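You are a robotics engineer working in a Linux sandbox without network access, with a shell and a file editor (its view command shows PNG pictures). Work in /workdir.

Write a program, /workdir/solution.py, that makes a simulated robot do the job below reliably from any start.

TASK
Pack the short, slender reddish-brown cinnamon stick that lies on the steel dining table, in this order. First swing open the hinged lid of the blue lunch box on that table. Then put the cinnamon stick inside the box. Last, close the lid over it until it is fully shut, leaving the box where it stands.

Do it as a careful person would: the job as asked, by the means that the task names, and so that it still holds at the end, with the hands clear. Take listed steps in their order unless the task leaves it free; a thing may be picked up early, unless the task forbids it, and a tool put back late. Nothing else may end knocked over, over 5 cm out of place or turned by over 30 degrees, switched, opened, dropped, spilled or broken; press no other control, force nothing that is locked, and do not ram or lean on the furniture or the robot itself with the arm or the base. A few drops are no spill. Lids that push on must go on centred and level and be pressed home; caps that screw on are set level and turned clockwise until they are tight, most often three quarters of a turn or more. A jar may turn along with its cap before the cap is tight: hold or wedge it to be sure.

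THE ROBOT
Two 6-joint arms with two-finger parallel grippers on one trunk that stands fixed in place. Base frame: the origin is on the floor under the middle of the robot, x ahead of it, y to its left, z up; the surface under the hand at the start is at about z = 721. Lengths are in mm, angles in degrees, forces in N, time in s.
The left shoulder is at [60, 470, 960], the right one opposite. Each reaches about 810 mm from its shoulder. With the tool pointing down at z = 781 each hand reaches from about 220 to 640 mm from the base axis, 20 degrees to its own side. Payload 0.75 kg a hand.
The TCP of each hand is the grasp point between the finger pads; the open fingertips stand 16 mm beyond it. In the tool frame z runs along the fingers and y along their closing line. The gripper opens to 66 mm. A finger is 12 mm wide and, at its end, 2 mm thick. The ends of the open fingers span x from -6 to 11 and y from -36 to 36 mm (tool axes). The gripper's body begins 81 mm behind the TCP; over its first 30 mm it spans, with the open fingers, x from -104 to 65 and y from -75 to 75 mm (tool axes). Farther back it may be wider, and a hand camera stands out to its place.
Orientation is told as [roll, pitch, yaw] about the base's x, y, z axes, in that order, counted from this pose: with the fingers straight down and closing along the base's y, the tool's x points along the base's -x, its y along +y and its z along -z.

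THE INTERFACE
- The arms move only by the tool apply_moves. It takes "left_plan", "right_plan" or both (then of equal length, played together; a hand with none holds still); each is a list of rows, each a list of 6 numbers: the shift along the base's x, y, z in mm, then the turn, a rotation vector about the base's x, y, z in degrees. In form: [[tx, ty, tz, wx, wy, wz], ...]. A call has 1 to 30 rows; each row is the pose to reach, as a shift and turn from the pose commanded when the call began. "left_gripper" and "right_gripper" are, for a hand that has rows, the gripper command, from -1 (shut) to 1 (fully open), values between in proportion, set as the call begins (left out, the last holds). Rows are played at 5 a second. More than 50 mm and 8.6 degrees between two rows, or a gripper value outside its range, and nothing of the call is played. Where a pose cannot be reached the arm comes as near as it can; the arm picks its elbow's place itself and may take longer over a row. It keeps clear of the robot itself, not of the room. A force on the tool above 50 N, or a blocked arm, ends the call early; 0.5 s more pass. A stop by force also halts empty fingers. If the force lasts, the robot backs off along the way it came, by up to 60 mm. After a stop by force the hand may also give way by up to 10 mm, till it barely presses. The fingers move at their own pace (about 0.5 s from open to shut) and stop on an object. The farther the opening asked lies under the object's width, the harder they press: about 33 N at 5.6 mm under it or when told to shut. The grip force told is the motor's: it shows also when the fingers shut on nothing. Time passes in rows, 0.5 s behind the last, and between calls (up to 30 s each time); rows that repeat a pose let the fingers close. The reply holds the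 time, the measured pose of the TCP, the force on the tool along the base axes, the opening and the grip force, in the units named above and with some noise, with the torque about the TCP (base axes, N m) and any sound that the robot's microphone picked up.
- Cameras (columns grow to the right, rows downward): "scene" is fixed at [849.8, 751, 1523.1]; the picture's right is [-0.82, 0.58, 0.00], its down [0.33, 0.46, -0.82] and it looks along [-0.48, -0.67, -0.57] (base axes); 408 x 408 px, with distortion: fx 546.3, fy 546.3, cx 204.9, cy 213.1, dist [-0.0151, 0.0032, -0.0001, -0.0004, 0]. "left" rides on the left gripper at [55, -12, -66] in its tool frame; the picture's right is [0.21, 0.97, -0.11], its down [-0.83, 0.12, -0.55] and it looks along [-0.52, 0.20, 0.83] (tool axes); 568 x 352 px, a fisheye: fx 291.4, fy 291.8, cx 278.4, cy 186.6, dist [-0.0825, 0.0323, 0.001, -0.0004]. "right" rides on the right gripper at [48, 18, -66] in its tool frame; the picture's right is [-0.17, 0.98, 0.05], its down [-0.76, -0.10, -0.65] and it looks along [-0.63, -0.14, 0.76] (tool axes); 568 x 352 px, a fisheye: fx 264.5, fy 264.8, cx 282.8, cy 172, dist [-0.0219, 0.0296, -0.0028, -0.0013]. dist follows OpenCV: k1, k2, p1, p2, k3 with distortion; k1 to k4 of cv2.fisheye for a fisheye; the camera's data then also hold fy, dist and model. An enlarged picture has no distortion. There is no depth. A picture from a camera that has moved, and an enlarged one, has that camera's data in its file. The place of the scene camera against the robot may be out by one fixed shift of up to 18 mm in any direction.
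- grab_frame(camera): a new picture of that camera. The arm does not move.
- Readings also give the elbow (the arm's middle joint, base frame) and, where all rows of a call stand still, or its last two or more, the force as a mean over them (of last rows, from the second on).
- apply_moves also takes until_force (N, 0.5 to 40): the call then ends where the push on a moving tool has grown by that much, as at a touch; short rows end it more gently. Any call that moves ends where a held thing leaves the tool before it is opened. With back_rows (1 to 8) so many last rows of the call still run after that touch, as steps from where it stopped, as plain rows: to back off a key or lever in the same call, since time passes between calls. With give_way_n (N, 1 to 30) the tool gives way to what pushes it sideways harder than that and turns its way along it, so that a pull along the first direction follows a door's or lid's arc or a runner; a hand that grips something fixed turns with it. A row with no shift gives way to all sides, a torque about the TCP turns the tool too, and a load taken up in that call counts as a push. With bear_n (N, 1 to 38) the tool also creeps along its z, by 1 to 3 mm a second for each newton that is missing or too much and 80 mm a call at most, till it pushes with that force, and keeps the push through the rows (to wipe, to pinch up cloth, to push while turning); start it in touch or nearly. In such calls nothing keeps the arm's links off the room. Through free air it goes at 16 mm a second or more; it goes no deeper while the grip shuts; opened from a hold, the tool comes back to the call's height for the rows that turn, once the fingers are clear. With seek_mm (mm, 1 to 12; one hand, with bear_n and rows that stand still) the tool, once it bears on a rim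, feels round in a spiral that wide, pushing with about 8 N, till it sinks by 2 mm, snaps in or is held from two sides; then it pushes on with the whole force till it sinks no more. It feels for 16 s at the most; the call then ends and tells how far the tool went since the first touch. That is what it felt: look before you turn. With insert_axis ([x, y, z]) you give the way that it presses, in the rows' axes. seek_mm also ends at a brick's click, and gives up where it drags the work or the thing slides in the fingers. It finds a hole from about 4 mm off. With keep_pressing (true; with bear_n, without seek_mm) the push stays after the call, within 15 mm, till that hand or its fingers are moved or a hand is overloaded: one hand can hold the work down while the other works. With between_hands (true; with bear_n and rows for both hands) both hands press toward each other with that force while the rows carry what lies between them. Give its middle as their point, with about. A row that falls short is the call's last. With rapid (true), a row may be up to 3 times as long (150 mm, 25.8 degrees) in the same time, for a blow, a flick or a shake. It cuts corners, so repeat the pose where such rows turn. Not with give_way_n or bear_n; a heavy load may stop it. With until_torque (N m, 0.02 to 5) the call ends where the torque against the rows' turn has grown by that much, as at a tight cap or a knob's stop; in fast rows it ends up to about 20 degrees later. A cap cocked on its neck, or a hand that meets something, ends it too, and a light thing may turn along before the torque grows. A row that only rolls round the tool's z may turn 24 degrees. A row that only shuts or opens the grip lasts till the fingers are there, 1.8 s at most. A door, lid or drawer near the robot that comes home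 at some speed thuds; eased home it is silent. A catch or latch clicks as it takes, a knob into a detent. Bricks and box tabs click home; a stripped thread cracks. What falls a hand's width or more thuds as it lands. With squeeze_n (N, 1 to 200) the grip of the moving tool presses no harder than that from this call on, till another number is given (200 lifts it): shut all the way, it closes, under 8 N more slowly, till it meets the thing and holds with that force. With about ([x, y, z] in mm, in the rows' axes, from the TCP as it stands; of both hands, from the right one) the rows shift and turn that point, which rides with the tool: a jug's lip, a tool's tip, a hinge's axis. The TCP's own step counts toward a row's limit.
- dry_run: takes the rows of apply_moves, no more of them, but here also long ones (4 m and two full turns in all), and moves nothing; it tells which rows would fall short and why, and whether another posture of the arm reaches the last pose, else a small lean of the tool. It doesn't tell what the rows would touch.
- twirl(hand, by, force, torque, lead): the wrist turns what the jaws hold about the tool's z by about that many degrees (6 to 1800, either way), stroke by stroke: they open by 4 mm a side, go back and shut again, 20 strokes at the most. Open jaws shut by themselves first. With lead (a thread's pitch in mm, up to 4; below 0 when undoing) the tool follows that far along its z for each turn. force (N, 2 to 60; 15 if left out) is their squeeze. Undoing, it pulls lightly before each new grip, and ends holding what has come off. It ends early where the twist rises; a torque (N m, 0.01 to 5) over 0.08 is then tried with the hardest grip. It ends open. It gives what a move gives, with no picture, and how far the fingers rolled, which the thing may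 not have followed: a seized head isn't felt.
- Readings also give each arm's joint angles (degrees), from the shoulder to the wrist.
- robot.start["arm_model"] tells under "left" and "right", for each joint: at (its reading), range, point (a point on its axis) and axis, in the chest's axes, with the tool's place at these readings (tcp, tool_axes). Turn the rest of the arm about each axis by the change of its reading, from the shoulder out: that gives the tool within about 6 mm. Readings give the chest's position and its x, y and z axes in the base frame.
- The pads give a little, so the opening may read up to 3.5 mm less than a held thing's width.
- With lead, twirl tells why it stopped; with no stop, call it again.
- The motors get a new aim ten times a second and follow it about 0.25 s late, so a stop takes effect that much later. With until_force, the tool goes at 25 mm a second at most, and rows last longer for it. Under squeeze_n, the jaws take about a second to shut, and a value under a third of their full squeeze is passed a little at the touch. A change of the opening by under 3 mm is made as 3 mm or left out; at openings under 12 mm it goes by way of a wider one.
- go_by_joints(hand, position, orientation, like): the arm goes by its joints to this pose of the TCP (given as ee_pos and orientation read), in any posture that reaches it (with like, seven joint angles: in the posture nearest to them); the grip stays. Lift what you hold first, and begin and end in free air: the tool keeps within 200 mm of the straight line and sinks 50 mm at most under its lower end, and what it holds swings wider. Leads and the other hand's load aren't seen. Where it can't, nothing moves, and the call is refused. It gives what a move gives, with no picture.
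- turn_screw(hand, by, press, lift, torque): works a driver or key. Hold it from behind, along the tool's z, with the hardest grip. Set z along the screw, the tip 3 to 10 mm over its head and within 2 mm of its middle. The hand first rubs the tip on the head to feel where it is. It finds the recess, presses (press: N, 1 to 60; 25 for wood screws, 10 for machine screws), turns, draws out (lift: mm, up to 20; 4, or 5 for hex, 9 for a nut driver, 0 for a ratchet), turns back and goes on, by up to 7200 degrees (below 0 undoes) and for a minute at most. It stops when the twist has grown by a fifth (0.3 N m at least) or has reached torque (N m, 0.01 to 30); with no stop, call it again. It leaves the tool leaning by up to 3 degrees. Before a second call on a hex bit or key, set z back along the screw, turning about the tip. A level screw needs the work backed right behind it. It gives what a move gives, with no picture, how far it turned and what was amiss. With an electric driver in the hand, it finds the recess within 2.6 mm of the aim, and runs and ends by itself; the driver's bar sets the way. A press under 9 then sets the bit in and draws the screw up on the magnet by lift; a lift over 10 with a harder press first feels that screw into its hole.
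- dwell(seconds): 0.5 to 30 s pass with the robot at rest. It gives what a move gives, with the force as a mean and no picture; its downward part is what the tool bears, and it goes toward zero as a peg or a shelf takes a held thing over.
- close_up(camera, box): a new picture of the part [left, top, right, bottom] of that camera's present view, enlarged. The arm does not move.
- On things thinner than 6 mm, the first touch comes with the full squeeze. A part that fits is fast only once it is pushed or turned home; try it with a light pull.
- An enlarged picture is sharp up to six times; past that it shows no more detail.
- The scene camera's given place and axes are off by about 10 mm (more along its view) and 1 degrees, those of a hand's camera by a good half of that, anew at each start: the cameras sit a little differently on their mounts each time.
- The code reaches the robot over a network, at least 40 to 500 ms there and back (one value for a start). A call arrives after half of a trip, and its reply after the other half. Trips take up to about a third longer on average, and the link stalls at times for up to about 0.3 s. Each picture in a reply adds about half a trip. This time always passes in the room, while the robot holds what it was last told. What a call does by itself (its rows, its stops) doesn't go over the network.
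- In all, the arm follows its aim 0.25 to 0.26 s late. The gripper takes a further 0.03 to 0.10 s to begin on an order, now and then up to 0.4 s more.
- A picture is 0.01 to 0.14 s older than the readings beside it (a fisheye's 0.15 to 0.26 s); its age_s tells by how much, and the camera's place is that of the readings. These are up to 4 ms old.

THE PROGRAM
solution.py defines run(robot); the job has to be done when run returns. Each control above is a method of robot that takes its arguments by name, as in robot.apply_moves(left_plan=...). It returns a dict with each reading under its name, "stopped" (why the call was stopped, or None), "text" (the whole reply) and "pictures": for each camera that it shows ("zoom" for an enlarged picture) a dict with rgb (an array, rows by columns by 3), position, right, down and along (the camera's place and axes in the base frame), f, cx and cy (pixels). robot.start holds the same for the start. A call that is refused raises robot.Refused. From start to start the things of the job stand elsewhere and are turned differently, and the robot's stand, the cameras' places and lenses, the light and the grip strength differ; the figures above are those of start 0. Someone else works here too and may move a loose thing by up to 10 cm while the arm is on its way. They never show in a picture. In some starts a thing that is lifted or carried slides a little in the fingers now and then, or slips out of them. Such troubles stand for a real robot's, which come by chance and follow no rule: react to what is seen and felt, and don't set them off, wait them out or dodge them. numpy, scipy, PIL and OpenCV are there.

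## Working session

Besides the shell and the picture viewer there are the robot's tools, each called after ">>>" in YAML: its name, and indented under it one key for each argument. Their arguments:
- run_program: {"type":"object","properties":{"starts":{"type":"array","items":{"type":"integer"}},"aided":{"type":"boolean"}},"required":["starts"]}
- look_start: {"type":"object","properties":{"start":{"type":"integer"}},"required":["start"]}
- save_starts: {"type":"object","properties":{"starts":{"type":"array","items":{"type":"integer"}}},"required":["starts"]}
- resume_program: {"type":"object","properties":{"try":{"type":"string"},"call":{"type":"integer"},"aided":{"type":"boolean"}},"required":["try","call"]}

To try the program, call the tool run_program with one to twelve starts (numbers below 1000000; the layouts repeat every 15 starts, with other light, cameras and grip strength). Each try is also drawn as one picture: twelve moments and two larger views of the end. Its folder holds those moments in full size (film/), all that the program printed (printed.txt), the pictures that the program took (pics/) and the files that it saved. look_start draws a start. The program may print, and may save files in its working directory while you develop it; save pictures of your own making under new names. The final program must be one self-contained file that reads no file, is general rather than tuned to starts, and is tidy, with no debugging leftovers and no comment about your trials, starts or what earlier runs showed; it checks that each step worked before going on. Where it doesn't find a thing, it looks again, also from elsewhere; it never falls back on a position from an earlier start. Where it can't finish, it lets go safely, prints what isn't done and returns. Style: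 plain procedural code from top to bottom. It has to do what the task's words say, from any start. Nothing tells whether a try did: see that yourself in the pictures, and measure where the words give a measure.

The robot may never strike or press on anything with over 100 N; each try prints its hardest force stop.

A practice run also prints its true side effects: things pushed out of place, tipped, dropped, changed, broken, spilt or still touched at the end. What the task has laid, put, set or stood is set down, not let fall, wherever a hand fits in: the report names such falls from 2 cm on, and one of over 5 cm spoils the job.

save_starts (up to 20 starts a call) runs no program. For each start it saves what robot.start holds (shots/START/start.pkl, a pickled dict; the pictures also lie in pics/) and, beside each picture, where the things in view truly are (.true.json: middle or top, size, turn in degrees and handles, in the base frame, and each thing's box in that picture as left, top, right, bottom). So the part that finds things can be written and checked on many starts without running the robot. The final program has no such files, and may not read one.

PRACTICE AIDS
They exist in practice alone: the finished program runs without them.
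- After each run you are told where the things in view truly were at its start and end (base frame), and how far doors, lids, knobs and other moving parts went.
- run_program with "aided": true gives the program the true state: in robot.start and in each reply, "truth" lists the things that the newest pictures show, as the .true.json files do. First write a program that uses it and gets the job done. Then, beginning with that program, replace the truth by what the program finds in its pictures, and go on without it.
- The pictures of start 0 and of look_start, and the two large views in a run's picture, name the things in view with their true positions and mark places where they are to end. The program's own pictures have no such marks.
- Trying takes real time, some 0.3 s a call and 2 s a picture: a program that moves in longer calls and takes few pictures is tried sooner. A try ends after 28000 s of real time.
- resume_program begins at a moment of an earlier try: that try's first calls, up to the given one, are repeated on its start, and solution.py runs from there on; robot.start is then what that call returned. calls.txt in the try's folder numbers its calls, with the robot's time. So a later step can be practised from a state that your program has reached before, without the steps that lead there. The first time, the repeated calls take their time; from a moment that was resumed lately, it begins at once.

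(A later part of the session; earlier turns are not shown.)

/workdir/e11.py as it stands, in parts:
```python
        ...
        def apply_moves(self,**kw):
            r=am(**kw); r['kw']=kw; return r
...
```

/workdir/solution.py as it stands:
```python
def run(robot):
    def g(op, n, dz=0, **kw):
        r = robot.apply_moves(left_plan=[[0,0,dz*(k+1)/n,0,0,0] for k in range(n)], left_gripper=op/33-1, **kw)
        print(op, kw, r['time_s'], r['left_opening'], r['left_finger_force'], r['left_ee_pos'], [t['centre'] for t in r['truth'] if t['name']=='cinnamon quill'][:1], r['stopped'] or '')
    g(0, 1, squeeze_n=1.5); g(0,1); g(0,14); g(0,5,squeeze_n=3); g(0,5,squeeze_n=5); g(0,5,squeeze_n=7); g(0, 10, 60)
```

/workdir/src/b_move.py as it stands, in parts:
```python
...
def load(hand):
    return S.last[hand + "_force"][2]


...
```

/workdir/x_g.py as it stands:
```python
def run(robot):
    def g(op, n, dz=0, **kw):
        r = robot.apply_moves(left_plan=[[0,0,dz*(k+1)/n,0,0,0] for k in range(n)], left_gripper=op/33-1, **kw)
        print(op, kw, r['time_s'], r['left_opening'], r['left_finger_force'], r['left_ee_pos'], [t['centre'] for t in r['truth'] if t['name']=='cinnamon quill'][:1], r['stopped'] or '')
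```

>>> resume_program:
  try: "055_start315"
  call: 210
  aided: true

```text
start 315: the program ran to its end; ended at 461 s after 7 calls; force stops 0; side effects: cinnamon quill broken; cinnamon quill is still touched; picture: runs/061_start315/film.png
truly, at the start (base frame, mm): lunch box lid middle [460.0, 25.0, 785.0], turned to -0.0 degrees (shut 0.0, open 105.0); cinnamon quill middle [290.0, 5.0, 728.0], turned 71.0 degrees; chopstick middle [371.0, 296.0, 724.0], turned 1.0 degrees; chopstick middle [370.0, 310.0, 724.0], turned 1.0 degrees; lunch box middle [460.0, 28.0, 742.0], turned -6.0 degrees; used rice bowl middle [301.0, 395.0, 748.0], turned -101.0 degrees; table drawer middle [357.0, 76.0, 624.0], slid to 0.0 (shut 0.0, open 255.0)
truly, at the end (base frame, mm): lunch box lid middle [472.0, 131.0, 826.0], turned to 105.0 degrees (shut 0.0, open 105.0); cinnamon quill middle [320.0, 4.0, 770.0], turned 73.0 degrees; lunch box top [461.0, 25.0, 725.0], turned -6.0 degrees; lunch box middle [461.0, 25.0, 742.0], turned -6.0 degrees; table drawer middle [357.0, 76.0, 624.0], slid to 0.0 (shut 0.0, open 255.0); chopstick middle [371.0, 296.0, 724.0], turned 1.0 degrees; chopstick middle [370.0, 310.0, 724.0], turned 1.0 degrees; used rice bowl middle [301.0, 395.0, 748.0], turned -101.0 degrees
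truly, parts that move: lunch box lid turns from 0 (shut) to 105 (open) degrees: -0 at the start, -0 to 105 on the way, 105 at the end; table drawer slides from 0 (shut) to 255 (open) mm: 0 at the start, 0 to 0 on the way, 0 at the end
0 {'squeeze_n': 1.5} 449.1 6.8 20.5 [319.1, 4.7, 741.5] [[321.0, -1.0, 728.0]] 
0 {} 449.8 6.5 20.2 [319.3, 4.2, 741.6] [[321.0, -2.0, 728.0]] 
0 {} 453.2 6.5 19.6 [319.2, 4.2, 741.6] [[321.0, -2.0, 728.0]] 
0 {'squeeze_n': 3} 454.8 6.5 20.4 [319.2, 4.2, 741.6] [[321.0, -2.0, 728.0]] 
0 {'squeeze_n': 5} 456.4 6.5 19.7 [319.2, 4.2, 741.6] [[321.0, -2.0, 728.0]] 
0 {'squeeze_n': 7} 457.9 6.5 19.9 [319.2, 4.2, 741.6] [[321.0, -2.0, 728.0]] 
0 {} 460.5 6.5 20.4 [317.1, 9.5, 783.3] [[320.0, 4.0, 770.0]]
```

```bash
cd /workdir && (cat x_g.py; echo "    for op in (16,13,12,11,10,9.5,9,8.5,8): g(op, 4)
    g(8,10,60)") > solution.py
```

```text
(no output)
```

>>> resume_program:
  try: "055_start315"
  call: 210
  aided: true

```text
start 315: the program ran to its end; ended at 461 s after 10 calls; force stops 0; side effects: cinnamon quill broken; picture: runs/062_start315/film.png
truly, at the start (base frame, mm): lunch box lid middle [460.0, 25.0, 785.0], turned to -0.0 degrees (shut 0.0, open 105.0); cinnamon quill middle [290.0, 5.0, 728.0], turned 71.0 degrees; chopstick middle [371.0, 296.0, 724.0], turned 1.0 degrees; chopstick middle [370.0, 310.0, 724.0], turned 1.0 degrees; lunch box middle [460.0, 28.0, 742.0], turned -6.0 degrees; used rice bowl middle [301.0, 395.0, 748.0], turned -101.0 degrees; table drawer middle [357.0, 76.0, 624.0], slid to 0.0 (shut 0.0, open 255.0)
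truly, at the end (base frame, mm): lunch box lid middle [472.0, 131.0, 826.0], turned to 105.0 degrees (shut 0.0, open 105.0); cinnamon quill middle [320.0, -5.0, 725.0], turned -107.0 degrees; lunch box top [461.0, 25.0, 725.0], turned -6.0 degrees; lunch box middle [461.0, 25.0, 742.0], turned -6.0 degrees; table drawer middle [357.0, 76.0, 624.0], slid to 0.0 (shut 0.0, open 255.0); chopstick middle [371.0, 296.0, 724.0], turned 1.0 degrees; chopstick middle [370.0, 310.0, 724.0], turned 1.0 degrees; used rice bowl middle [301.0, 395.0, 748.0], turned -101.0 degrees
truly, parts that move: lunch box lid turns from 0 (shut) to 105 (open) degrees: -0 at the start, -0 to 105 on the way, 105 at the end; table drawer slides from 0 (shut) to 255 (open) mm: 0 at the start, 0 to 0 on the way, 0 at the end
16 {} 447.4 16.0 0.0 [318.5, 4.7, 741.5] [[321.0, -2.0, 727.0]] 
13 {} 448.8 12.9 0.0 [319.9, 5.2, 741.6] [[321.0, -1.0, 727.0]] 
12 {} 450.2 12.9 0.1 [319.9, 5.2, 741.6] [[321.0, -1.0, 727.0]] 
11 {} 451.6 11.0 1.4 [319.1, 5.1, 741.8] [[321.0, -1.0, 728.0]] 
10 {} 453.2 9.5 0.1 [318.8, 4.2, 741.6] [[321.0, -3.0, 728.0]] stopped in row 3 (left hand): the held thing left the tool; the commanded pose is now the measured one
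9.5 {} 454.6 9.5 0.1 [318.7, 4.2, 741.6] [[321.0, -3.0, 728.0]] 
9 {} 456.0 9.5 0.1 [318.7, 4.2, 741.6] [[321.0, -3.0, 728.0]] 
8.5 {} 457.4 9.5 0.0 [318.7, 4.2, 741.6] [[321.0, -3.0, 728.0]] 
8 {} 458.7 9.5 0.2 [318.7, 4.2, 741.6] [[321.0, -3.0, 728.0]] 
8 {} 461.3 9.5 0.1 [318.0, 9.1, 784.8] [[320.0, -5.0, 725.0]]
```

```bash
cd /workdir && (cat x_g.py; echo "    for op in (16,13): g(op, 4)
    robot.close_up(camera='left', box=[200,110,360,270])") > solution.py
```

```text
(no output)
```

>>> resume_program:
  try: "055_start315"
  call: 210
  aided: true

```text
start 315: the program ran to its end; ended at 449 s after 3 calls; force stops 0; side effects: cinnamon quill is still touched; picture: runs/063_start315/film.png
truly, at the start (base frame, mm): lunch box lid middle [460.0, 25.0, 785.0], turned to -0.0 degrees (shut 0.0, open 105.0); cinnamon quill middle [290.0, 5.0, 728.0], turned 71.0 degrees; chopstick middle [371.0, 296.0, 724.0], turned 1.0 degrees; chopstick middle [370.0, 310.0, 724.0], turned 1.0 degrees; lunch box middle [460.0, 28.0, 742.0], turned -6.0 degrees; used rice bowl middle [301.0, 395.0, 748.0], turned -101.0 degrees; table drawer middle [357.0, 76.0, 624.0], slid to 0.0 (shut 0.0, open 255.0)
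truly, at the end (base frame, mm): lunch box lid middle [472.0, 131.0, 826.0], turned to 105.0 degrees (shut 0.0, open 105.0); cinnamon quill middle [321.0, -1.0, 727.0], turned 74.0 degrees; lunch box top [461.0, 25.0, 725.0], turned -6.0 degrees; table drawer middle [357.0, 76.0, 624.0], slid to 0.0 (shut 0.0, open 255.0); lunch box middle [461.0, 25.0, 742.0], turned -6.0 degrees; chopstick middle [371.0, 296.0, 724.0], turned 1.0 degrees; chopstick middle [370.0, 310.0, 724.0], turned 1.0 degrees; used rice bowl middle [301.0, 395.0, 748.0], turned -101.0 degrees
truly, parts that move: lunch box lid turns from 0 (shut) to 105 (open) degrees: -0 at the start, -0 to 105 on the way, 105 at the end; table drawer slides from 0 (shut) to 255 (open) mm: 0 at the start, 0 to 0 on the way, 0 at the end
16 {} 447.4 16.0 0.0 [318.5, 4.7, 741.5] [[321.0, -2.0, 727.0]] 
13 {} 448.8 12.9 0.0 [319.9, 5.2, 741.6] [[321.0, -1.0, 727.0]]
```

```bash
cd /workdir && ls runs/063_start315/pics | tail -4; cp $(ls runs/063_start315/pics/*.png | tail -1) pics/a.png; grep -l broken runs/*/*.txt 2>/dev/null | head; ls runs/063_start315
```

```text
255_zoom.json
255_zoom.png
calls.txt
film
film.png
pics
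printed.txt
solution.py
```

View /workdir/pics/a.png

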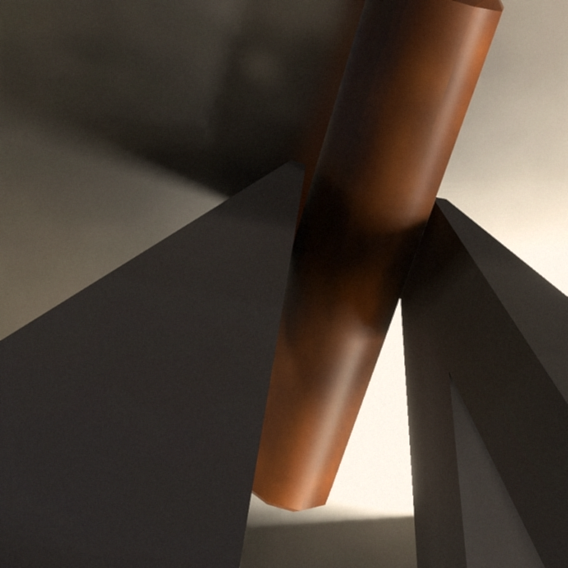

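```bash
cd /workdir && (cat x_g.py; echo "    for op in (12,11,10.3,9.6,9,8.4,7.8): g(op+3.5, 1); g(op,2)
    g(7.8,10,60)") > solution.py
```

```text
(no output)
```

>>> resume_program:
  try: "055_start315"
  call: 210
  aided: true

```text
start 315: the program ran to its end; ended at 465 s after 15 calls; force stops 0; side effects: cinnamon quill broken; cinnamon quill is still touched; picture: runs/064_start315/film.png
truly, at the start (base frame, mm): lunch box lid middle [460.0, 25.0, 785.0], turned to -0.0 degrees (shut 0.0, open 105.0); cinnamon quill middle [290.0, 5.0, 728.0], turned 71.0 degrees; chopstick middle [371.0, 296.0, 724.0], turned 1.0 degrees; chopstick middle [370.0, 310.0, 724.0], turned 1.0 degrees; lunch box middle [460.0, 28.0, 742.0], turned -6.0 degrees; used rice bowl middle [301.0, 395.0, 748.0], turned -101.0 degrees; table drawer middle [357.0, 76.0, 624.0], slid to 0.0 (shut 0.0, open 255.0)
truly, at the end (base frame, mm): lunch box lid middle [472.0, 131.0, 826.0], turned to 105.0 degrees (shut 0.0, open 105.0); cinnamon quill middle [322.0, 3.0, 770.0], turned 74.0 degrees; lunch box top [461.0, 25.0, 725.0], turned -6.0 degrees; lunch box middle [461.0, 25.0, 742.0], turned -6.0 degrees; table drawer middle [357.0, 76.0, 624.0], slid to 0.0 (shut 0.0, open 255.0); chopstick middle [371.0, 296.0, 724.0], turned 1.0 degrees; chopstick middle [370.0, 310.0, 724.0], turned 1.0 degrees; used rice bowl middle [301.0, 395.0, 748.0], turned -101.0 degrees
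truly, parts that move: lunch box lid turns from 0 (shut) to 105 (open) degrees: -0 at the start, -0 to 105 on the way, 105 at the end; table drawer slides from 0 (shut) to 255 (open) mm: 0 at the start, 0 to 0 on the way, 0 at the end
15.5 {} 446.9 16.0 0.0 [318.5, 4.7, 741.5] [[321.0, -2.0, 727.0]] 
12 {} 447.8 12.2 0.0 [319.9, 5.2, 741.6] [[322.0, -1.0, 727.0]] 
14.5 {} 448.6 14.8 0.0 [319.3, 5.1, 741.7] [[322.0, -1.0, 727.0]] 
11 {} 449.6 11.0 1.3 [318.8, 5.0, 741.5] [[321.0, -1.0, 728.0]] 
13.8 {} 451.0 14.1 0.1 [319.7, 5.4, 741.8] [[321.0, -2.0, 728.0]] 
10.3 {} 452.4 8.4 22.5 [319.2, 4.7, 741.7] [[321.0, -2.0, 728.0]] 
13.1 {} 453.4 12.5 0.1 [318.7, 4.6, 741.6] [[321.0, -3.0, 727.0]] 
9.6 {} 454.4 9.1 0.1 [319.3, 4.8, 741.7] [[321.0, -2.0, 728.0]] 
12.5 {} 455.7 12.2 0.1 [318.7, 4.8, 741.7] [[321.0, -3.0, 727.0]] 
9 {} 456.7 8.7 0.3 [319.9, 5.2, 741.8] [[322.0, -2.0, 728.0]] 
11.9 {} 457.9 11.8 0.0 [319.4, 4.7, 741.7] [[322.0, -3.0, 727.0]] 
8.4 {} 459.4 7.2 16.1 [319.4, 4.8, 741.7] [[322.0, -2.0, 728.0]] 
11.3 {} 460.2 11.0 0.1 [319.1, 4.6, 741.7] [[322.0, -3.0, 727.0]] 
7.8 {} 462.3 6.8 20.3 [319.9, 4.9, 741.8] [[323.0, -2.0, 728.0]] 
7.8 {} 464.9 8.0 2.3 [316.6, 9.5, 783.3] [[322.0, 3.0, 770.0]]
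```

```bash
cd /workdir && cat > x_g.py <<'EOF'
def run(robot):
    out=open('log.txt','w'); T=[robot.start['time_s']]
    def g(op, n, dz=0, mv=0, **kw):
        if op is not None: kw['left_gripper']=op/33-1
        r = robot.apply_moves(left_plan=[[mv,0,dz*(k+1)/n,0,0,0] for k in range(n)], **kw)
        print('%s,%d%s: %.1fs %.1f/%.1fN%s |'%(op, n, 's%s'%kw['squeeze_n'] if 'squeeze_n' in kw else '', r['time_s']-T[0], r['left_opening'], r['left_finger_force'], ' STOP' if r['stopped'] else ''), end=' ', file=out); T[0]=r['time_s']
        return r
    def nl(*a): print(*a,file=out); out.flush()
EOF
(cat x_g.py; cat <<'EOF'
    for sq in (2,3,4,5,6,8):
      for st in (20,21,22,36):
        g(st,3,squeeze_n=200); g(0,1,mv=.6,squeeze_n=sq); g(None,1,mv=-.6); g(None,1); g(None,1); nl()
    nl()
    for sq in (200,4):
      for op in (10,9,8.5,8,7.5,7,6.5,6,5):
        g(18,3,squeeze_n=200); g(op,1,mv=.6,squeeze_n=sq); g(None,1,mv=-.6); g(None,1); g(18,3,squeeze_n=200); g(op,1,squeeze_n=sq); g(None,1); nl()
    g(36,3,squeeze_n=200); g(None,5,40); nl('air')
    for n in range(1,7):
        g(36,3,squeeze_n=200); g(0,n,mv=.6,squeeze_n=5); g(None,1,mv=-.6); g(None,1); nl()
    for op in (11,10,9,8,7,6,5,4,2):
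        g(18,3,squeeze_n=200); g(op,1,mv=.6); g(None,1,mv=-.6); g(18,3); g(op,1); g(None,1); nl()
EOF
) > solution.py
```

```text
(no output)
```

>>> resume_program:
  try: "055_start315"
  call: 210
  aided: true

```text
start 315: the program ran to its end; ended at 826 s after 326 calls; force stops 0; side effects: cinnamon quill broken; picture: runs/065_start315/film.png
truly, at the start (base frame, mm): lunch box lid middle [460.0, 25.0, 785.0], turned to -0.0 degrees (shut 0.0, open 105.0); cinnamon quill middle [290.0, 5.0, 728.0], turned 71.0 degrees; chopstick middle [371.0, 296.0, 724.0], turned 1.0 degrees; chopstick middle [370.0, 310.0, 724.0], turned 1.0 degrees; lunch box middle [460.0, 28.0, 742.0], turned -6.0 degrees; used rice bowl middle [301.0, 395.0, 748.0], turned -101.0 degrees; table drawer middle [357.0, 76.0, 624.0], slid to 0.0 (shut 0.0, open 255.0)
truly, at the end (base frame, mm): lunch box lid middle [472.0, 131.0, 826.0], turned to 105.0 degrees (shut 0.0, open 105.0); cinnamon quill middle [324.0, -3.0, 728.0], turned 73.0 degrees; lunch box top [461.0, 25.0, 725.0], turned -6.0 degrees; lunch box middle [461.0, 25.0, 742.0], turned -6.0 degrees; table drawer middle [357.0, 76.0, 624.0], slid to 0.0 (shut 0.0, open 255.0); chopstick middle [371.0, 296.0, 724.0], turned 1.0 degrees; chopstick middle [370.0, 310.0, 724.0], turned 1.0 degrees; used rice bowl middle [301.0, 395.0, 748.0], turned -101.0 degrees
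truly, parts that move: lunch box lid turns from 0 (shut) to 105 (open) degrees: -0 at the start, -0 to 105 on the way, 105 at the end; table drawer slides from 0 (shut) to 255 (open) mm: 0 at the start, 0 to 0 on the way, 0 at the end
```

```bash
cd /workdir && cat runs/065_start315/log.txt | sed 's/[0-9]*,3s200: //; s/None,1: //g'
```

```text
1.3s 20.1/0.0N | 0,1s2: 1.7s 8.7/13.9N | 0.8s 8.7/13.3N | 0.8s 8.7/13.5N | 0.7s 8.7/13.3N | 
1.4s 20.5/0.1N | 0,1s2: 1.6s 8.7/11.3N | 0.8s 8.7/10.9N | 0.8s 8.7/10.7N | 0.7s 8.7/10.8N | 
1.4s 22.0/0.1N | 0,1s2: 1.6s 8.0/23.7N | 0.8s 6.8/19.6N | 0.7s 6.5/19.1N | 0.8s 6.5/19.2N | 
1.4s 35.7/0.0N | 0,1s2: 2.6s 6.5/19.6N | 0.7s 6.5/20.3N | 0.8s 6.5/19.9N | 0.8s 6.5/20.1N | 
1.4s 19.4/0.0N | 0,1s3: 1.5s 6.8/15.6N | 0.8s 6.8/15.1N | 0.8s 6.8/15.5N | 0.8s 6.8/15.6N | 
1.3s 20.5/0.1N | 0,1s3: 1.8s 5.3/2.3N | 0.8s 6.1/4.5N | 0.8s 6.1/4.6N | 0.7s 6.1/4.4N | 
1.4s 22.0/0.1N | 0,1s3: 2.3s 6.1/5.3N | 0.8s 6.1/4.9N | 0.8s 6.1/5.4N | 0.7s 6.1/5.2N | 
1.4s 36.1/0.2N | 0,1s3: 3.3s 6.1/3.5N | 0.8s 6.1/4.1N | 0.7s 6.1/4.4N | 0.8s 6.1/3.8N | 
1.4s 20.1/0.2N | 0,1s4: 1.6s 5.7/6.0N | 0.8s 5.7/6.0N | 0.7s 5.7/6.3N | 0.8s 5.7/5.9N | 
1.8s 20.9/0.0N | 0,1s4: 2.3s 5.7/6.1N | 0.7s 5.7/5.8N | 0.8s 5.7/5.7N | 0.8s 5.7/5.4N | 
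1.4s 21.7/0.1N | 0,1s4: 2.2s 5.7/6.1N | 0.8s 5.7/5.9N | 0.8s 5.7/6.0N | 0.8s 5.7/6.0N | 
1.4s 35.7/0.0N | 0,1s4: 3.2s 5.3/5.5N | 0.8s 5.3/5.7N | 0.8s 5.3/5.7N | 0.8s 5.3/5.8N | 
1.3s 19.4/0.0N | 0,1s5: 2.3s 5.3/7.3N | 0.8s 5.3/7.0N | 0.8s 5.3/6.2N | 0.8s 5.3/7.2N | 
1.3s 21.3/0.2N | 0,1s5: 2.3s 5.3/7.8N | 0.8s 5.3/7.1N | 0.8s 5.3/7.2N | 0.7s 5.3/7.0N | 
1.4s 22.4/0.0N | 0,1s5: 2.3s 5.3/7.2N | 0.8s 5.3/7.0N | 0.7s 5.3/7.1N | 0.8s 5.3/7.4N | 
1.4s 36.5/0.1N | 0,1s5: 2.6s 4.6/32.5N | 1.3s 5.3/8.0N | 0.7s 5.3/7.4N | 0.8s 5.3/7.3N | 
1.4s 20.1/0.1N | 0,1s6: 2.1s 5.3/8.3N | 0.8s 5.3/7.7N | 0.8s 5.3/8.3N | 0.7s 5.3/8.4N | 
1.4s 21.3/0.0N | 0,1s6: 2.3s 5.3/8.7N | 0.8s 5.3/8.8N | 0.8s 5.3/9.2N | 0.7s 5.3/8.6N | 
1.4s 22.0/0.0N | 0,1s6: 2.3s 5.3/7.6N | 0.8s 5.3/7.4N | 0.7s 5.3/7.2N | 0.8s 5.3/7.3N | 
1.4s 36.5/0.1N | 0,1s6: 3.3s 5.3/7.6N | 0.8s 5.3/7.5N | 0.7s 5.3/7.6N | 0.8s 5.3/7.6N | 
1.2s 20.1/0.0N | 0,1s8: 2.1s 5.3/8.3N | 0.8s 5.3/7.8N | 0.8s 5.3/8.0N | 0.7s 5.3/7.9N | 
1.4s 21.3/0.0N | 0,1s8: 2.1s 5.3/7.3N | 0.8s 5.3/7.2N | 0.8s 5.3/7.2N | 0.7s 5.3/7.6N | 
1.4s 22.4/0.0N | 0,1s8: 2.5s 5.3/9.1N | 0.8s 5.3/9.2N | 0.8s 5.3/8.6N | 0.7s 5.3/8.9N | 
1.4s 36.1/0.0N | 0,1s8: 3.6s 5.3/7.3N | 0.8s 5.3/7.6N | 0.7s 5.3/7.6N | 0.8s 5.3/7.4N | 

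1.4s 18.2/0.0N | 10,1s200: 1.2s 10.3/0.0N | 0.7s 10.3/0.1N | 0.8s 10.3/0.1N | 18,3s200: 1.2s 18.2/0.0N | 10,1s200: 1.0s 10.3/0.2N | 0.8s 10.3/0.0N | 
1.3s 18.2/0.0N | 9,1s200: 0.8s 8.7/0.0N | 0.8s 8.7/0.0N | 0.7s 8.7/0.0N | 18,3s200: 1.4s 17.5/0.0N | 9,1s200: 0.8s 9.1/0.0N | 0.8s 9.1/0.1N | 
1.4s 18.2/0.0N | 8.5,1s200: 0.9s 8.4/0.0N | 0.8s 8.4/0.1N | 0.8s 8.4/0.1N | 18,3s200: 1.4s 18.2/0.0N | 8.5,1s200: 0.9s 8.7/0.1N | 0.8s 8.7/0.0N | 
1.4s 17.9/0.0N | 8,1s200: 1.0s 7.2/0.2N | 0.7s 7.2/0.1N | 0.8s 7.2/0.1N | 18,3s200: 1.2s 18.2/0.2N | 8,1s200: 1.0s 8.7/0.0N | 0.7s 8.7/0.0N | 
1.4s 17.9/0.0N | 7.5,1s200: 1.0s 8.0/0.1N | 0.8s 8.0/0.1N | 0.7s 8.0/0.1N | 18,3s200: 1.4s 17.9/0.2N | 7.5,1s200: 0.8s 7.6/0.1N | 0.8s 7.6/0.1N | 
1.3s 17.5/0.0N | 7,1s200: 0.8s 7.2/0.1N | 0.8s 7.2/0.2N | 0.8s 7.2/0.0N | 18,3s200: 1.3s 18.2/0.0N | 7,1s200: 1.0s 6.1/0.0N | 0.8s 6.1/0.1N | 
1.4s 18.2/0.1N | 6.5,1s200: 0.9s 6.5/0.0N | 0.8s 6.5/0.0N | 0.8s 6.5/0.1N | 18,3s200: 1.4s 18.6/0.2N | 6.5,1s200: 0.9s 6.8/0.1N | 0.8s 6.8/0.1N | 
1.4s 17.9/0.1N | 6,1s200: 1.0s 6.1/0.5N | 0.7s 6.1/0.8N | 0.8s 6.1/1.0N | 18,3s200: 1.4s 18.2/0.1N | 6,1s200: 1.0s 6.5/0.1N | 0.7s 6.5/0.2N | 
1.4s 18.2/0.1N | 5,1s200: 0.9s 5.7/3.7N | 0.8s 5.7/3.3N | 0.8s 5.7/3.4N | 18,3s200: 1.3s 17.9/0.1N | 5,1s200: 1.7s 4.6/30.2N | 0.8s 4.6/30.2N | 
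1.4s 18.6/0.0N | 10,1s4: 1.7s 11.4/0.0N | 1.4s 10.3/0.0N | 0.8s 10.3/0.1N | 18,3s200: 1.3s 18.2/0.1N | 10,1s4: 1.7s 11.0/0.1N | 1.3s 10.3/0.0N | 
1.2s 18.2/0.1N | 9,1s4: 1.2s 6.8/0.1N | 1.2s 9.5/0.1N | 0.8s 9.5/0.1N | 18,3s200: 1.2s 18.6/0.1N | 9,1s4: 1.2s 6.8/0.1N | 1.3s 8.0/0.0N | 
1.3s 17.9/0.0N | 8.5,1s4: 1.2s 9.1/0.0N | 1.0s 9.1/0.1N | 0.8s 9.1/0.0N | 18,3s200: 1.3s 18.2/0.0N | 8.5,1s4: 1.0s 8.4/0.0N | 0.8s 8.4/0.0N | 
1.4s 18.2/0.0N | 8,1s4: 1.1s 6.8/0.1N | 0.8s 6.8/0.0N | 0.8s 6.8/0.0N | 18,3s200: 1.4s 17.9/0.0N | 8,1s4: 1.1s 7.6/0.0N | 0.8s 7.6/0.1N | 
1.4s 17.9/0.0N | 7.5,1s4: 1.7s 8.4/0.1N | 0.7s 8.4/0.1N | 0.8s 8.4/0.0N | 18,3s200: 1.4s 18.2/0.2N | 7.5,1s4: 1.2s 6.5/0.2N | 0.7s 6.5/0.1N | 
1.4s 18.6/0.1N | 7,1s4: 1.4s 6.8/0.2N | 0.8s 6.8/0.0N | 0.7s 6.8/0.1N | 18,3s200: 1.4s 17.9/0.2N | 7,1s4: 1.2s 6.1/0.1N | 0.8s 6.1/0.7N | 
1.4s 18.2/0.0N | 6.5,1s4: 1.3s 6.5/0.1N | 0.8s 6.5/0.1N | 0.8s 6.5/0.1N | 18,3s200: 1.4s 18.2/0.0N | 6.5,1s4: 1.7s 6.8/0.0N | 0.8s 6.8/0.1N | 
1.4s 17.9/0.0N | 6,1s4: 1.4s 6.1/1.1N | 0.7s 6.1/1.2N | 0.8s 6.1/1.3N | 18,3s200: 1.6s 17.9/0.0N | 6,1s4: 5.6s 6.1/0.6N | 0.8s 6.1/0.6N | 
1.3s 18.2/0.0N | 5,1s4: 1.4s 6.5/0.0N | 0.8s 6.5/0.2N | 0.7s 6.5/0.0N | 18,3s200: 1.4s 18.2/0.0N | 5,1s4: 1.4s 5.3/6.3N | 0.8s 5.3/5.7N | 
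1.3s 36.5/0.1N | None,5: 1.6s 36.5/0.1N | air
1.2s 36.5/0.0N | 0,1s5: 2.8s 0.0/0.1N | 0.8s 0.0/0.2N | 0.7s 0.0/0.1N | 
1.4s 36.1/0.0N | 0,2s5: 3.0s 0.0/4.8N | 0.8s 0.0/5.8N | 0.7s 0.0/5.5N | 
1.4s 36.1/0.0N | 0,3s5: 3.2s 0.4/0.0N | 0.8s 0.4/0.0N | 0.7s 0.4/0.1N | 
1.4s 36.1/0.0N | 0,4s5: 3.4s 0.0/3.3N | 0.8s 0.0/3.1N | 0.7s 0.0/3.0N | 
1.4s 36.1/0.0N | 0,5s5: 3.6s 0.0/5.4N | 0.8s 0.0/5.9N | 0.7s 0.0/5.6N | 
1.4s 36.1/0.0N | 0,6s5: 3.8s 0.0/5.4N | 0.8s 0.0/6.1N | 0.7s 0.0/5.5N | 
1.4s 17.9/0.1N | 11,1: 0.8s 11.0/0.0N | 0.8s 11.0/0.0N | 18,3: 1.3s 17.9/0.1N | 11,1: 1.0s 11.0/0.0N | 0.8s 11.0/0.0N | 
1.4s 17.9/0.0N | 10,1: 0.9s 9.9/0.0N | 0.8s 9.9/0.0N | 18,3: 1.2s 17.9/0.1N | 10,1: 1.0s 9.9/0.0N | 0.7s 9.9/0.0N | 
1.4s 17.9/0.0N | 9,1: 1.0s 8.0/0.0N | 0.8s 8.0/0.1N | 18,3: 1.4s 17.9/0.2N | 9,1: 0.9s 8.0/0.0N | 0.8s 8.0/0.1N | 
1.4s 17.9/0.0N | 8,1: 1.0s 8.0/0.1N | 0.7s 8.0/0.1N | 18,3: 1.4s 17.9/0.0N | 8,1: 1.0s 8.0/0.0N | 0.8s 8.0/0.0N | 
1.3s 17.9/0.0N | 7,1: 1.0s 6.1/0.2N | 0.8s 6.1/0.0N | 18,3: 1.4s 17.9/0.0N | 7,1: 0.9s 6.1/0.0N | 0.8s 6.1/0.1N | 
1.2s 17.9/0.0N | 6,1: 1.0s 6.1/0.1N | 0.7s 6.1/0.0N | 18,3: 1.6s 17.9/0.0N | 6,1: 0.8s 6.1/0.1N | 0.8s 6.1/0.0N | 
1.3s 17.9/0.1N | 5,1: 1.0s 6.1/0.0N | 0.8s 6.1/0.2N | 18,3: 1.4s 17.9/0.0N | 5,1: 0.9s 6.1/0.0N | 0.8s 6.1/0.2N | 
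1.2s 17.9/0.1N | 4,1: 1.0s 4.2/0.2N | 0.7s 4.2/0.0N | 18,3: 1.4s 17.9/0.0N | 4,1: 1.0s 4.2/0.1N | 0.8s 4.2/0.0N | 
1.4s 17.9/0.1N | 2,1: 0.9s 1.9/0.1N | 0.8s 1.9/0.0N | 18,3: 1.4s 17.9/0.1N | 2,1: 1.0s 1.9/0.0N | 0.7s 1.9/0.1N | 
```

```bash
cd /workdir && sed -i "s/out=open('log.txt','w')/import sys; out=sys.stdout/" x_g.py && (cat x_g.py; echo "    g(16,1,mv=.6); g(9.3,1,mv=-.6); g(None,5)") > solution.py
```

```text
(no output)
```

>>> resume_program:
  try: "055_start315"
  call: 210
  aided: true

```text
start 315: the program ran to its end; ended at 450 s after 3 calls; force stops 0; side effects: cinnamon quill broken; picture: runs/066_start315/film.png
truly, at the start (base frame, mm): lunch box lid middle [460.0, 25.0, 785.0], turned to -0.0 degrees (shut 0.0, open 105.0); cinnamon quill middle [290.0, 5.0, 728.0], turned 71.0 degrees; chopstick middle [371.0, 296.0, 724.0], turned 1.0 degrees; chopstick middle [370.0, 310.0, 724.0], turned 1.0 degrees; lunch box middle [460.0, 28.0, 742.0], turned -6.0 degrees; used rice bowl middle [301.0, 395.0, 748.0], turned -101.0 degrees; table drawer middle [357.0, 76.0, 624.0], slid to 0.0 (shut 0.0, open 255.0)
truly, at the end (base frame, mm): lunch box lid middle [472.0, 131.0, 826.0], turned to 105.0 degrees (shut 0.0, open 105.0); cinnamon quill middle [321.0, -2.0, 727.0], turned 73.0 degrees; lunch box top [461.0, 25.0, 725.0], turned -6.0 degrees; table drawer middle [357.0, 76.0, 624.0], slid to 0.0 (shut 0.0, open 255.0); lunch box middle [461.0, 25.0, 742.0], turned -6.0 degrees; chopstick middle [371.0, 296.0, 724.0], turned 1.0 degrees; chopstick middle [370.0, 310.0, 724.0], turned 1.0 degrees; used rice bowl middle [301.0, 395.0, 748.0], turned -101.0 degrees
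truly, parts that move: lunch box lid turns from 0 (shut) to 105 (open) degrees: -0 at the start, -0 to 105 on the way, 105 at the end; table drawer slides from 0 (shut) to 255 (open) mm: 0 at the start, 0 to 0 on the way, 0 at the end
16,1: 1.0s 16.0/0.0N | 9.3,1: 1.7s 9.9/0.1N STOP | None,5: 1.6s 9.9/0.1N |
```

```bash
cd /workdir && (cat x_g.py; echo "    g(16,1,mv=.6); g(8,1,mv=-.6); g(None,5)") > solution.py
```

```text
(no output)
```

>>> resume_program:
  try: "055_start315"
  call: 210
  aided: true

```text
start 315: the program ran to its end; ended at 449 s after 3 calls; force stops 0; side effects: cinnamon quill is still touched; picture: runs/067_start315/film.png
truly, at the start (base frame, mm): lunch box lid middle [460.0, 25.0, 785.0], turned to -0.0 degrees (shut 0.0, open 105.0); cinnamon quill middle [290.0, 5.0, 728.0], turned 71.0 degrees; chopstick middle [371.0, 296.0, 724.0], turned 1.0 degrees; chopstick middle [370.0, 310.0, 724.0], turned 1.0 degrees; lunch box middle [460.0, 28.0, 742.0], turned -6.0 degrees; used rice bowl middle [301.0, 395.0, 748.0], turned -101.0 degrees; table drawer middle [357.0, 76.0, 624.0], slid to 0.0 (shut 0.0, open 255.0)
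truly, at the end (base frame, mm): lunch box lid middle [472.0, 131.0, 826.0], turned to 105.0 degrees (shut 0.0, open 105.0); cinnamon quill middle [322.0, -1.0, 728.0], turned 74.0 degrees; lunch box top [461.0, 25.0, 725.0], turned -6.0 degrees; table drawer middle [357.0, 76.0, 624.0], slid to 0.0 (shut 0.0, open 255.0); lunch box middle [461.0, 25.0, 742.0], turned -6.0 degrees; chopstick middle [371.0, 296.0, 724.0], turned 1.0 degrees; chopstick middle [370.0, 310.0, 724.0], turned 1.0 degrees; used rice bowl middle [301.0, 395.0, 748.0], turned -101.0 degrees
truly, parts that move: lunch box lid turns from 0 (shut) to 105 (open) degrees: -0 at the start, -0 to 105 on the way, 105 at the end; table drawer slides from 0 (shut) to 255 (open) mm: 0 at the start, 0 to 0 on the way, 0 at the end
16,1: 1.0s 16.0/0.0N | 8,1: 0.9s 9.1/12.9N | None,5: 1.6s 9.1/13.1N |
```

```bash
cd /workdir && cat > solution.py <<'EOF'
def run(robot):
    out=open('log.txt','w')
    def g(op, n, **kw):
        if op is not None: kw['left_gripper']=op/33-1
        r = robot.apply_moves(left_plan=[[0]*6]*n, **kw)
        return '%.1f/%.0f%s'%(r['left_opening'], r['left_finger_force'], '!' if r['stopped'] else '')
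    for sq in (5,7,8,10,4,6):
      row=[]
      for st in (20,24,28,32,34,35,36,37,38,39,40,41,42,43,44,46):
        g(st,3,squeeze_n=200); a=g(0,1,squeeze_n=sq); b=g(None,1); c=g(None,3); row+=['%d: %s'%(st,' '.join([a]+[y for x,y in ((a,b),(b,c)) if x.split('/')[0]!=y.split('/')[0]]))]
      print('s',sq,' | '.join(row),file=out,flush=True)
EOF
```

```text
(no output)
```

>>> resume_program:
  try: "055_start315"
  call: 162
  aided: true

```text
start 315: the program ran to its end; ended at 978 s after 384 calls; force stops 0; side effects: cinnamon quill broken; cinnamon quill is still touched; picture: runs/068_start315/film.png
truly, at the start (base frame, mm): lunch box lid middle [460.0, 25.0, 785.0], turned to -0.0 degrees (shut 0.0, open 105.0); cinnamon quill middle [290.0, 5.0, 728.0], turned 71.0 degrees; chopstick middle [371.0, 296.0, 724.0], turned 1.0 degrees; chopstick middle [370.0, 310.0, 724.0], turned 1.0 degrees; lunch box middle [460.0, 28.0, 742.0], turned -6.0 degrees; used rice bowl middle [301.0, 395.0, 748.0], turned -101.0 degrees; table drawer middle [357.0, 76.0, 624.0], slid to 0.0 (shut 0.0, open 255.0)
truly, at the end (base frame, mm): lunch box lid middle [472.0, 131.0, 826.0], turned to 105.0 degrees (shut 0.0, open 105.0); cinnamon quill middle [291.0, 2.0, 728.0], turned 72.0 degrees; lunch box top [461.0, 25.0, 725.0], turned -6.0 degrees; table drawer middle [357.0, 76.0, 624.0], slid to 0.0 (shut 0.0, open 255.0); lunch box middle [461.0, 25.0, 742.0], turned -6.0 degrees; chopstick middle [371.0, 296.0, 724.0], turned 1.0 degrees; chopstick middle [370.0, 310.0, 724.0], turned 1.0 degrees; used rice bowl middle [301.0, 395.0, 748.0], turned -101.0 degrees
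truly, parts that move: lunch box lid turns from 0 (shut) to 105 (open) degrees: -0 at the start, -0 to 105 on the way, 105 at the end; table drawer slides from 0 (shut) to 255 (open) mm: 0 at the start, 0 to 0 on the way, 0 at the end
```

```bash
cd /workdir && cat runs/068_start315/log.txt
```

```text
s 5 20: 11.4/5 | 24: 9.5/6 | 28: 9.9/3 | 32: 8.7/14 | 34: 8.4/14 | 35: 8.4/15 | 36: 8.0/16 | 37: 7.6/17 | 38: 6.5/27 | 39: 6.1/7 | 40: 6.1/7 | 41: 6.1/7 | 42: 5.7/8 | 43: 5.7/7 | 44: 5.3/8 | 46: 5.3/8
s 7 20: 5.3/8 | 24: 5.3/8 | 28: 5.3/9 | 32: 5.3/9 | 34: 5.3/9 | 35: 5.3/8 | 36: 5.3/8 | 37: 5.3/9 | 38: 5.3/8 | 39: 5.3/9 | 40: 5.3/8 | 41: 5.3/9 | 42: 5.3/7 | 43: 5.3/9 | 44: 5.3/9 | 46: 5.3/9
s 8 20: 5.3/7 | 24: 5.3/8 | 28: 5.3/8 | 32: 5.3/8 | 34: 5.3/8 | 35: 5.3/9 | 36: 5.3/8 | 37: 5.3/9 | 38: 5.3/8 | 39: 5.3/8 | 40: 5.3/9 | 41: 5.3/8 | 42: 5.3/6 | 43: 5.3/9 | 44: 5.3/8 | 46: 5.3/8
s 10 20: 4.9/11 | 24: 4.9/11 | 28: 4.9/11 | 32: 4.9/11 | 34: 4.9/11 | 35: 4.9/12 | 36: 4.9/10 | 37: 4.9/11 | 38: 4.9/11 | 39: 4.9/11 | 40: 4.9/12 | 41: 4.9/12 | 42: 4.9/11 | 43: 4.9/12 | 44: 4.9/10 | 46: 4.9/12
s 4 20: 5.7/4 | 24: 4.6/28 5.3/6 | 28: 5.7/5 | 32: 4.6/32 5.3/7 | 34: 5.7/4 | 35: 5.3/6 | 36: 5.3/6 | 37: 5.7/4 | 38: 5.3/6 | 39: 5.3/6 | 40: 5.7/5 | 41: 4.9/5 5.3/6 | 42: 4.6/33 5.3/6 | 43: 5.7/5 | 44: 4.6/33 5.3/6 | 46: 5.3/6
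s 6 20: 5.3/8 | 24: 5.3/8 | 28: 5.3/8 | 32: 5.3/7 | 34: 5.3/7 | 35: 5.3/9 | 36: 5.3/9 | 37: 5.3/8 | 38: 5.3/7 | 39: 5.3/9 | 40: 5.3/7 | 41: 5.3/8 | 42: 4.6/33 5.3/7 | 43: 5.3/8 | 44: 5.3/7 | 46: 5.3/7
```

```bash
cd /workdir && cat > t_d.py <<'EOF'
import pickle,glob,re
for run in sorted(glob.glob('runs/0*_*')):
    try: txt=open(run+'/log.txt').read()
    except Exception: continue
    if 'take_stick' not in txt and 'stick' not in txt: continue
    try: L=pickle.load(open(run+'/log.pkl','rb'))
    except Exception: continue
    size=None; out=[]
    for e in L:
        n,kw,r=e[:3]
        for t in r.get('truth',[]):
            if t['name']=='cinnamon quill' and 'size' in t:
                if t['size']!=size: out+=[t['size']]
                size=t['size']
        for h in ('left','right'):
            if kw.get('squeeze_n',200)<50 and kw.get(h+'_gripper')==-1: out+=['s%g %.1f/%.0f w0=%.1f'%(kw['squeeze_n'],r[h+'_opening'],r[h+'_finger_force'],r[h+'_opening']+r[h+'_finger_force']/15)]
    if any(isinstance(o,str) for o in out): print(run[5:].replace('start',''),*[o if isinstance(o,str) else '%gx%g'%tuple(o[:2]) for o in out],end='; ')
EOF
python3 t_d.py
```

```text
042_0 12x57 s11 26.5/8 w0=27.0; 042_8 13x59 s11 18.7/10 w0=19.4; 043_11 12x56 s11 10.8/12 w0=11.6; 043_2 11x52 s11 31.7/10 w0=32.3; 043_3 12x53 s11 26.2/9 w0=26.8; 043_6 11x51 s11 35.9/10 w0=36.5; 043_7 12x55 s11 42.7/9 w0=43.3 s11 40.0/9 w0=40.6 s11 44.2/9 w0=44.8 s11 42.9/9 w0=43.5 s11 35.2/9 w0=35.8; 044_1 13x58 s5 11.5/7 w0=12.0; 044_10 12x56 s5 0.0/22 w0=1.4 s5 10.8/6 w0=11.2; 044_12 13x58 s5 12.0/3 w0=12.2; 044_5 13x58 s5 9.9/6 w0=10.3 s5 0.0/20 w0=1.3 s5 9.6/4 w0=9.9 s5 0.0/0 w0=0.0 s5 0.0/0 w0=0.0 s5 11.6/6 w0=12.0; 045_10 12x56 s5 10.8/6 w0=11.2; 045_14 11x52 s5 10.0/12 w0=10.8; 045_4 12x55 s5 10.8/10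 w0=11.5 s5 10.8/11 w0=11.5; 045_5 13x58 s5 11.6/6 w0=12.0; 045_6 11x51 s5 9.7/4 w0=9.9; 045_9 12x54 s5 8.6/6 w0=9.0; 046_103 13x58 s5 11.9/6 w0=12.3; 046_109 12x55 s5 9.6/4 w0=9.9; 046_111 11x51 s5 10.2/12 w0=11.0; 046_112 12x55 s5 9.0/5 w0=9.3; 046_115 12x56 s5 11.0/7 w0=11.5; 046_117 13x58 s5 11.3/7 w0=11.7; 046_119 11x52 s5 10.1/12 w0=10.9; 048_151 13x58 s5 9.0/6 w0=9.4; 048_153 12x53 s5 10.6/11 w0=11.4; 048_154 12x55 s5 11.0/10 w0=11.7; 048_156 11x51 s5 10.6/5 w0=10.9; 048_157 12x55 s5 10.7/12 w0=11.5; 048_158 13x59 s5 12.2/4 w0=12.4; 048_159 12x54 s5 10.6/12 w0=11.4; 048_160 12x56 s5 10.5/6 w0=10.9; 048_161 12x56 s5 11.3/7 w0=11.8; 048_162 13x58 s5 12.3/4 w0=12.6; 048_163 13x58 s5 11.9/7 w0=12.4; 048_164 11x52 s5 10.6/5 w0=11.0; 049_156 11x51 s5 10.6/5 w0=10.9; 049_157 12x55 s5 10.7/12 w0=11.5; 049_159 12x54 s5 10.6/11 w0=11.3; 049_161 12x56 s5 11.3/7 w0=11.8 s5 11.2/12 w0=12.0; 049_163 13x58 s5 12.2/4 w0=12.5; 049_164 11x52 s5 10.3/10 w0=10.9; 051_154 12x55 s5 11.7/3 w0=11.9; 051_156 11x51 s5 10.1/9 w0=10.7; 051_157 12x55 s5 10.7/11 w0=11.4; 051_160 12x56 s5 10.5/6 w0=10.9; 051_162 13x58 s5 12.3/4 w0=12.6; 051_163 13x58 s5 12.2/5 w0=12.5; 051_164 11x52 s5 10.6/6 w0=11.0; 052_109 12x55 s5 9.6/4 w0=9.9; 052_169 12x55 s5 9.5/7 w0=10.0; 052_171 11x51 s5 9.9/12 w0=10.7; 052_172 12x55 s5 11.2/8 w0=11.8; 052_173 13x59 s5 12.5/5 w0=12.8; 052_174 12x54 s5 10.8/11 w0=11.6; 052_178 13x58 s5 12.0/6 w0=12.4; 052_179 11x52 s5 8.0/6 w0=8.4; 053_300 s5 11.6/8 w0=12.2; 053_301 s5 12.0/6 w0=12.4; 053_302 s5 10.3/10 w0=10.9; 053_303 s5 10.5/11 w0=11.3; 053_304 s5 11.0/10 w0=11.7; 053_305 s5 10.4/4 w0=10.7; 053_306 s5 10.2/13 w0=11.1; 053_307 s5 10.9/11 w0=11.6; 054_308 s5 12.1/7 w0=12.6; 054_309 s5 10.9/8 w0=11.5; 054_310 s5 11.0/11 w0=11.7; 054_311 s5 11.6/6 w0=12.0; 054_312 s5 11.3/6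 w0=11.7; 054_313 s5 11.9/3 w0=12.1; 054_314 s5 8.9/4 w0=9.2; 055_315 12x57 s5 9.9/4 w0=10.2 s5 0.0/15 w0=1.0 s5 8.4/4 w0=8.7; 055_317 11x52 s5 10.3/5 w0=10.6 s5 0.0/13 w0=0.8 s5 9.5/6 w0=9.9; 055_320 13x58 s5 9.0/5 w0=9.4 s5 0.4/0 w0=0.4 s5 8.3/7 w0=8.8 s5 9.0/6 w0=9.4 s5 9.7/4 w0=10.0; 055_325 12x56 s5 11.2/6 w0=11.6 s5 0.0/7 w0=0.5; 055_326 12x56 s5 11.2/12 w0=12.0 s5 0.3/0 w0=0.3; 055_327 13x58 s5 12.0/3 w0=12.2 s5 0.2/0 w0=0.2 s5 12.0/3 w0=12.2; 
```

```bash
cd /workdir && python3 - <<'EOF'
import pickle
for run in ('043_start11','053_start306','045_start9','048_start151','052_start179'):
    L=pickle.load(open(f'runs/{run}/log.pkl','rb')); h=None; out=[]
    for k,e in enumerate(L):
        n,kw,r=e[:3]
        for a in ('left','right'):
            if kw.get('squeeze_n',200)<50 and kw.get(a+'_gripper')==-1: h=a; out+=[f'#{k} {h} dt={r["time_s"]-L[k-1][2]["time_s"]:.1f} n={len(kw[h+"_plan"])}']
        if h and h+'_opening' in r:
            out+=['%.1f/%.0f'%(r[h+'_opening'],r[h+'_finger_force'])]
            if r[h+'_opening']>20: break
    print(run,*out[:22])
EOF
```

```text
043_start11 #85 left dt=6.4 n=14 10.8/12 10.8/13 10.8/12 10.8/12 10.8/12 10.8/12 10.8/12 10.8/13 27.6/0
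053_start306 #161 left dt=5.5 n=14 10.2/13 10.0/13 10.0/13 10.2/13 10.2/13 10.2/13 10.2/13 10.2/13 10.2/13 10.2/13 10.2/13 10.2/13 10.2/13 10.0/13 10.0/14 10.0/13 10.0/13 10.0/13 10.0/13 10.0/13 10.0/13
045_start9 #150 right dt=5.3 n=14 8.6/6 8.6/6 8.6/6 8.6/6 8.6/6 8.6/6 8.6/6 8.6/6 8.6/6 8.6/5 8.6/6 8.6/6 8.6/6 8.6/6 8.6/6 8.8/6 8.6/5 8.6/6 8.6/6 8.6/5 8.6/6
048_start151 #130 right dt=5.0 n=14 9.0/6 9.0/6 9.0/6 9.0/6 9.0/7 9.0/6 9.0/6 9.0/7 9.0/6 9.0/6 9.0/7 9.0/6 9.0/7 9.0/6 9.2/7 9.2/7 9.2/7 9.0/6 9.2/7 9.2/6 9.2/6
052_start179 #158 right dt=5.2 n=14 8.0/6 8.0/7 8.0/6 8.0/6 8.0/6 8.0/6 8.0/6 8.0/6 8.0/6 8.0/6 8.0/6 8.0/6 8.0/6 8.0/6 8.0/6 8.0/6 8.0/6 8.0/6 8.0/6 8.0/6 8.0/6
```

```bash
cd /workdir && cat > x_g.py <<'EOF'
import random
def run(robot):
    random.seed(1); H='left'
    def g(op, n, mv=0, **kw):
        if op is not None: kw[H+'_gripper']=op/33-1
        r = robot.apply_moves(**{H+'_plan':[[mv,0,0,0,0,0]]*(mv!=0)+[[0]*6]*n}, **kw)
        return r[H+'_opening'], r[H+'_finger_force']
    def series(f,n=24):
        row=[]
        for k in range(n):
            o,F=f(); row+=['%.1f/%.0f'%(o,F)]
            if o<7: break
        print(*row)
    def plain(sq,asked=0):
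        def f():
            g(random.uniform(20,30),3,squeeze_n=200); return g(asked,8,squeeze_n=sq)
        return f
EOF
(cat x_g.py; echo "    series(plain(8))") > solution.py
```

```text
(no output)
```

>>> resume_program:
  try: "055_start315"
  call: 162
  aided: true

```text
start 315: the program ran to its end; ended at 455 s after 44 calls; force stops 0; side effects: cinnamon quill broken; cinnamon quill is still touched; picture: runs/069_start315/film.png
truly, at the start (base frame, mm): lunch box lid middle [460.0, 25.0, 785.0], turned to -0.0 degrees (shut 0.0, open 105.0); cinnamon quill middle [290.0, 5.0, 728.0], turned 71.0 degrees; chopstick middle [371.0, 296.0, 724.0], turned 1.0 degrees; chopstick middle [370.0, 310.0, 724.0], turned 1.0 degrees; lunch box middle [460.0, 28.0, 742.0], turned -6.0 degrees; used rice bowl middle [301.0, 395.0, 748.0], turned -101.0 degrees; table drawer middle [357.0, 76.0, 624.0], slid to 0.0 (shut 0.0, open 255.0)
truly, at the end (base frame, mm): lunch box lid middle [472.0, 131.0, 826.0], turned to 105.0 degrees (shut 0.0, open 105.0); cinnamon quill middle [288.0, 3.0, 728.0], turned 71.0 degrees; lunch box top [461.0, 25.0, 725.0], turned -6.0 degrees; table drawer middle [357.0, 76.0, 624.0], slid to 0.0 (shut 0.0, open 255.0); lunch box middle [461.0, 25.0, 742.0], turned -6.0 degrees; chopstick middle [371.0, 296.0, 724.0], turned 1.0 degrees; chopstick middle [370.0, 310.0, 724.0], turned 1.0 degrees; used rice bowl middle [301.0, 395.0, 748.0], turned -101.0 degrees
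truly, parts that move: lunch box lid turns from 0 (shut) to 105 (open) degrees: -0 at the start, -0 to 105 on the way, 105 at the end; table drawer slides from 0 (shut) to 255 (open) mm: 0 at the start, 0 to 0 on the way, 0 at the end
11.0/7 10.6/9 11.0/5 10.3/10 9.9/11 10.3/7 9.9/10 9.9/10 10.3/6 9.9/11 9.9/10 9.5/12 9.1/13 9.1/9 8.4/15 8.0/16 8.0/12 8.7/6 8.4/9 8.7/6 7.6/18 6.8/19
```

```bash
cd /workdir && (cat x_g.py; echo "    series(plain(11.5))") > solution.py
```

```text
(no output)
```

>>> resume_program:
  try: "055_start315"
  call: 162
  aided: true

```text
start 315: the program ran to its end; ended at 405 s after 22 calls; force stops 0; side effects: cinnamon quill broken; cinnamon quill is still touched; picture: runs/070_start315/film.png
truly, at the start (base frame, mm): lunch box lid middle [460.0, 25.0, 785.0], turned to -0.0 degrees (shut 0.0, open 105.0); cinnamon quill middle [290.0, 5.0, 728.0], turned 71.0 degrees; chopstick middle [371.0, 296.0, 724.0], turned 1.0 degrees; chopstick middle [370.0, 310.0, 724.0], turned 1.0 degrees; lunch box middle [460.0, 28.0, 742.0], turned -6.0 degrees; used rice bowl middle [301.0, 395.0, 748.0], turned -101.0 degrees; table drawer middle [357.0, 76.0, 624.0], slid to 0.0 (shut 0.0, open 255.0)
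truly, at the end (base frame, mm): lunch box lid middle [472.0, 131.0, 826.0], turned to 105.0 degrees (shut 0.0, open 105.0); cinnamon quill middle [289.0, 2.0, 728.0], turned 71.0 degrees; lunch box top [461.0, 25.0, 725.0], turned -6.0 degrees; table drawer middle [357.0, 76.0, 624.0], slid to 0.0 (shut 0.0, open 255.0); lunch box middle [461.0, 25.0, 742.0], turned -6.0 degrees; chopstick middle [371.0, 296.0, 724.0], turned 1.0 degrees; chopstick middle [370.0, 310.0, 724.0], turned 1.0 degrees; used rice bowl middle [301.0, 395.0, 748.0], turned -101.0 degrees
truly, parts that move: lunch box lid turns from 0 (shut) to 105 (open) degrees: -0 at the start, -0 to 105 on the way, 105 at the end; table drawer slides from 0 (shut) to 255 (open) mm: 0 at the start, 0 to 0 on the way, 0 at the end
9.9/11 8.7/14 8.7/13 9.1/10 8.7/13 8.7/11 8.0/16 8.4/10 8.0/15 7.2/18 6.1/21
```

```bash
cd /workdir && (sed "s/H='left'/H='right'/" x_g.py; echo "    print(g(0,14,squeeze_n=8)); series(plain(8),14)") > solution.py
```

```text
(no output)
```

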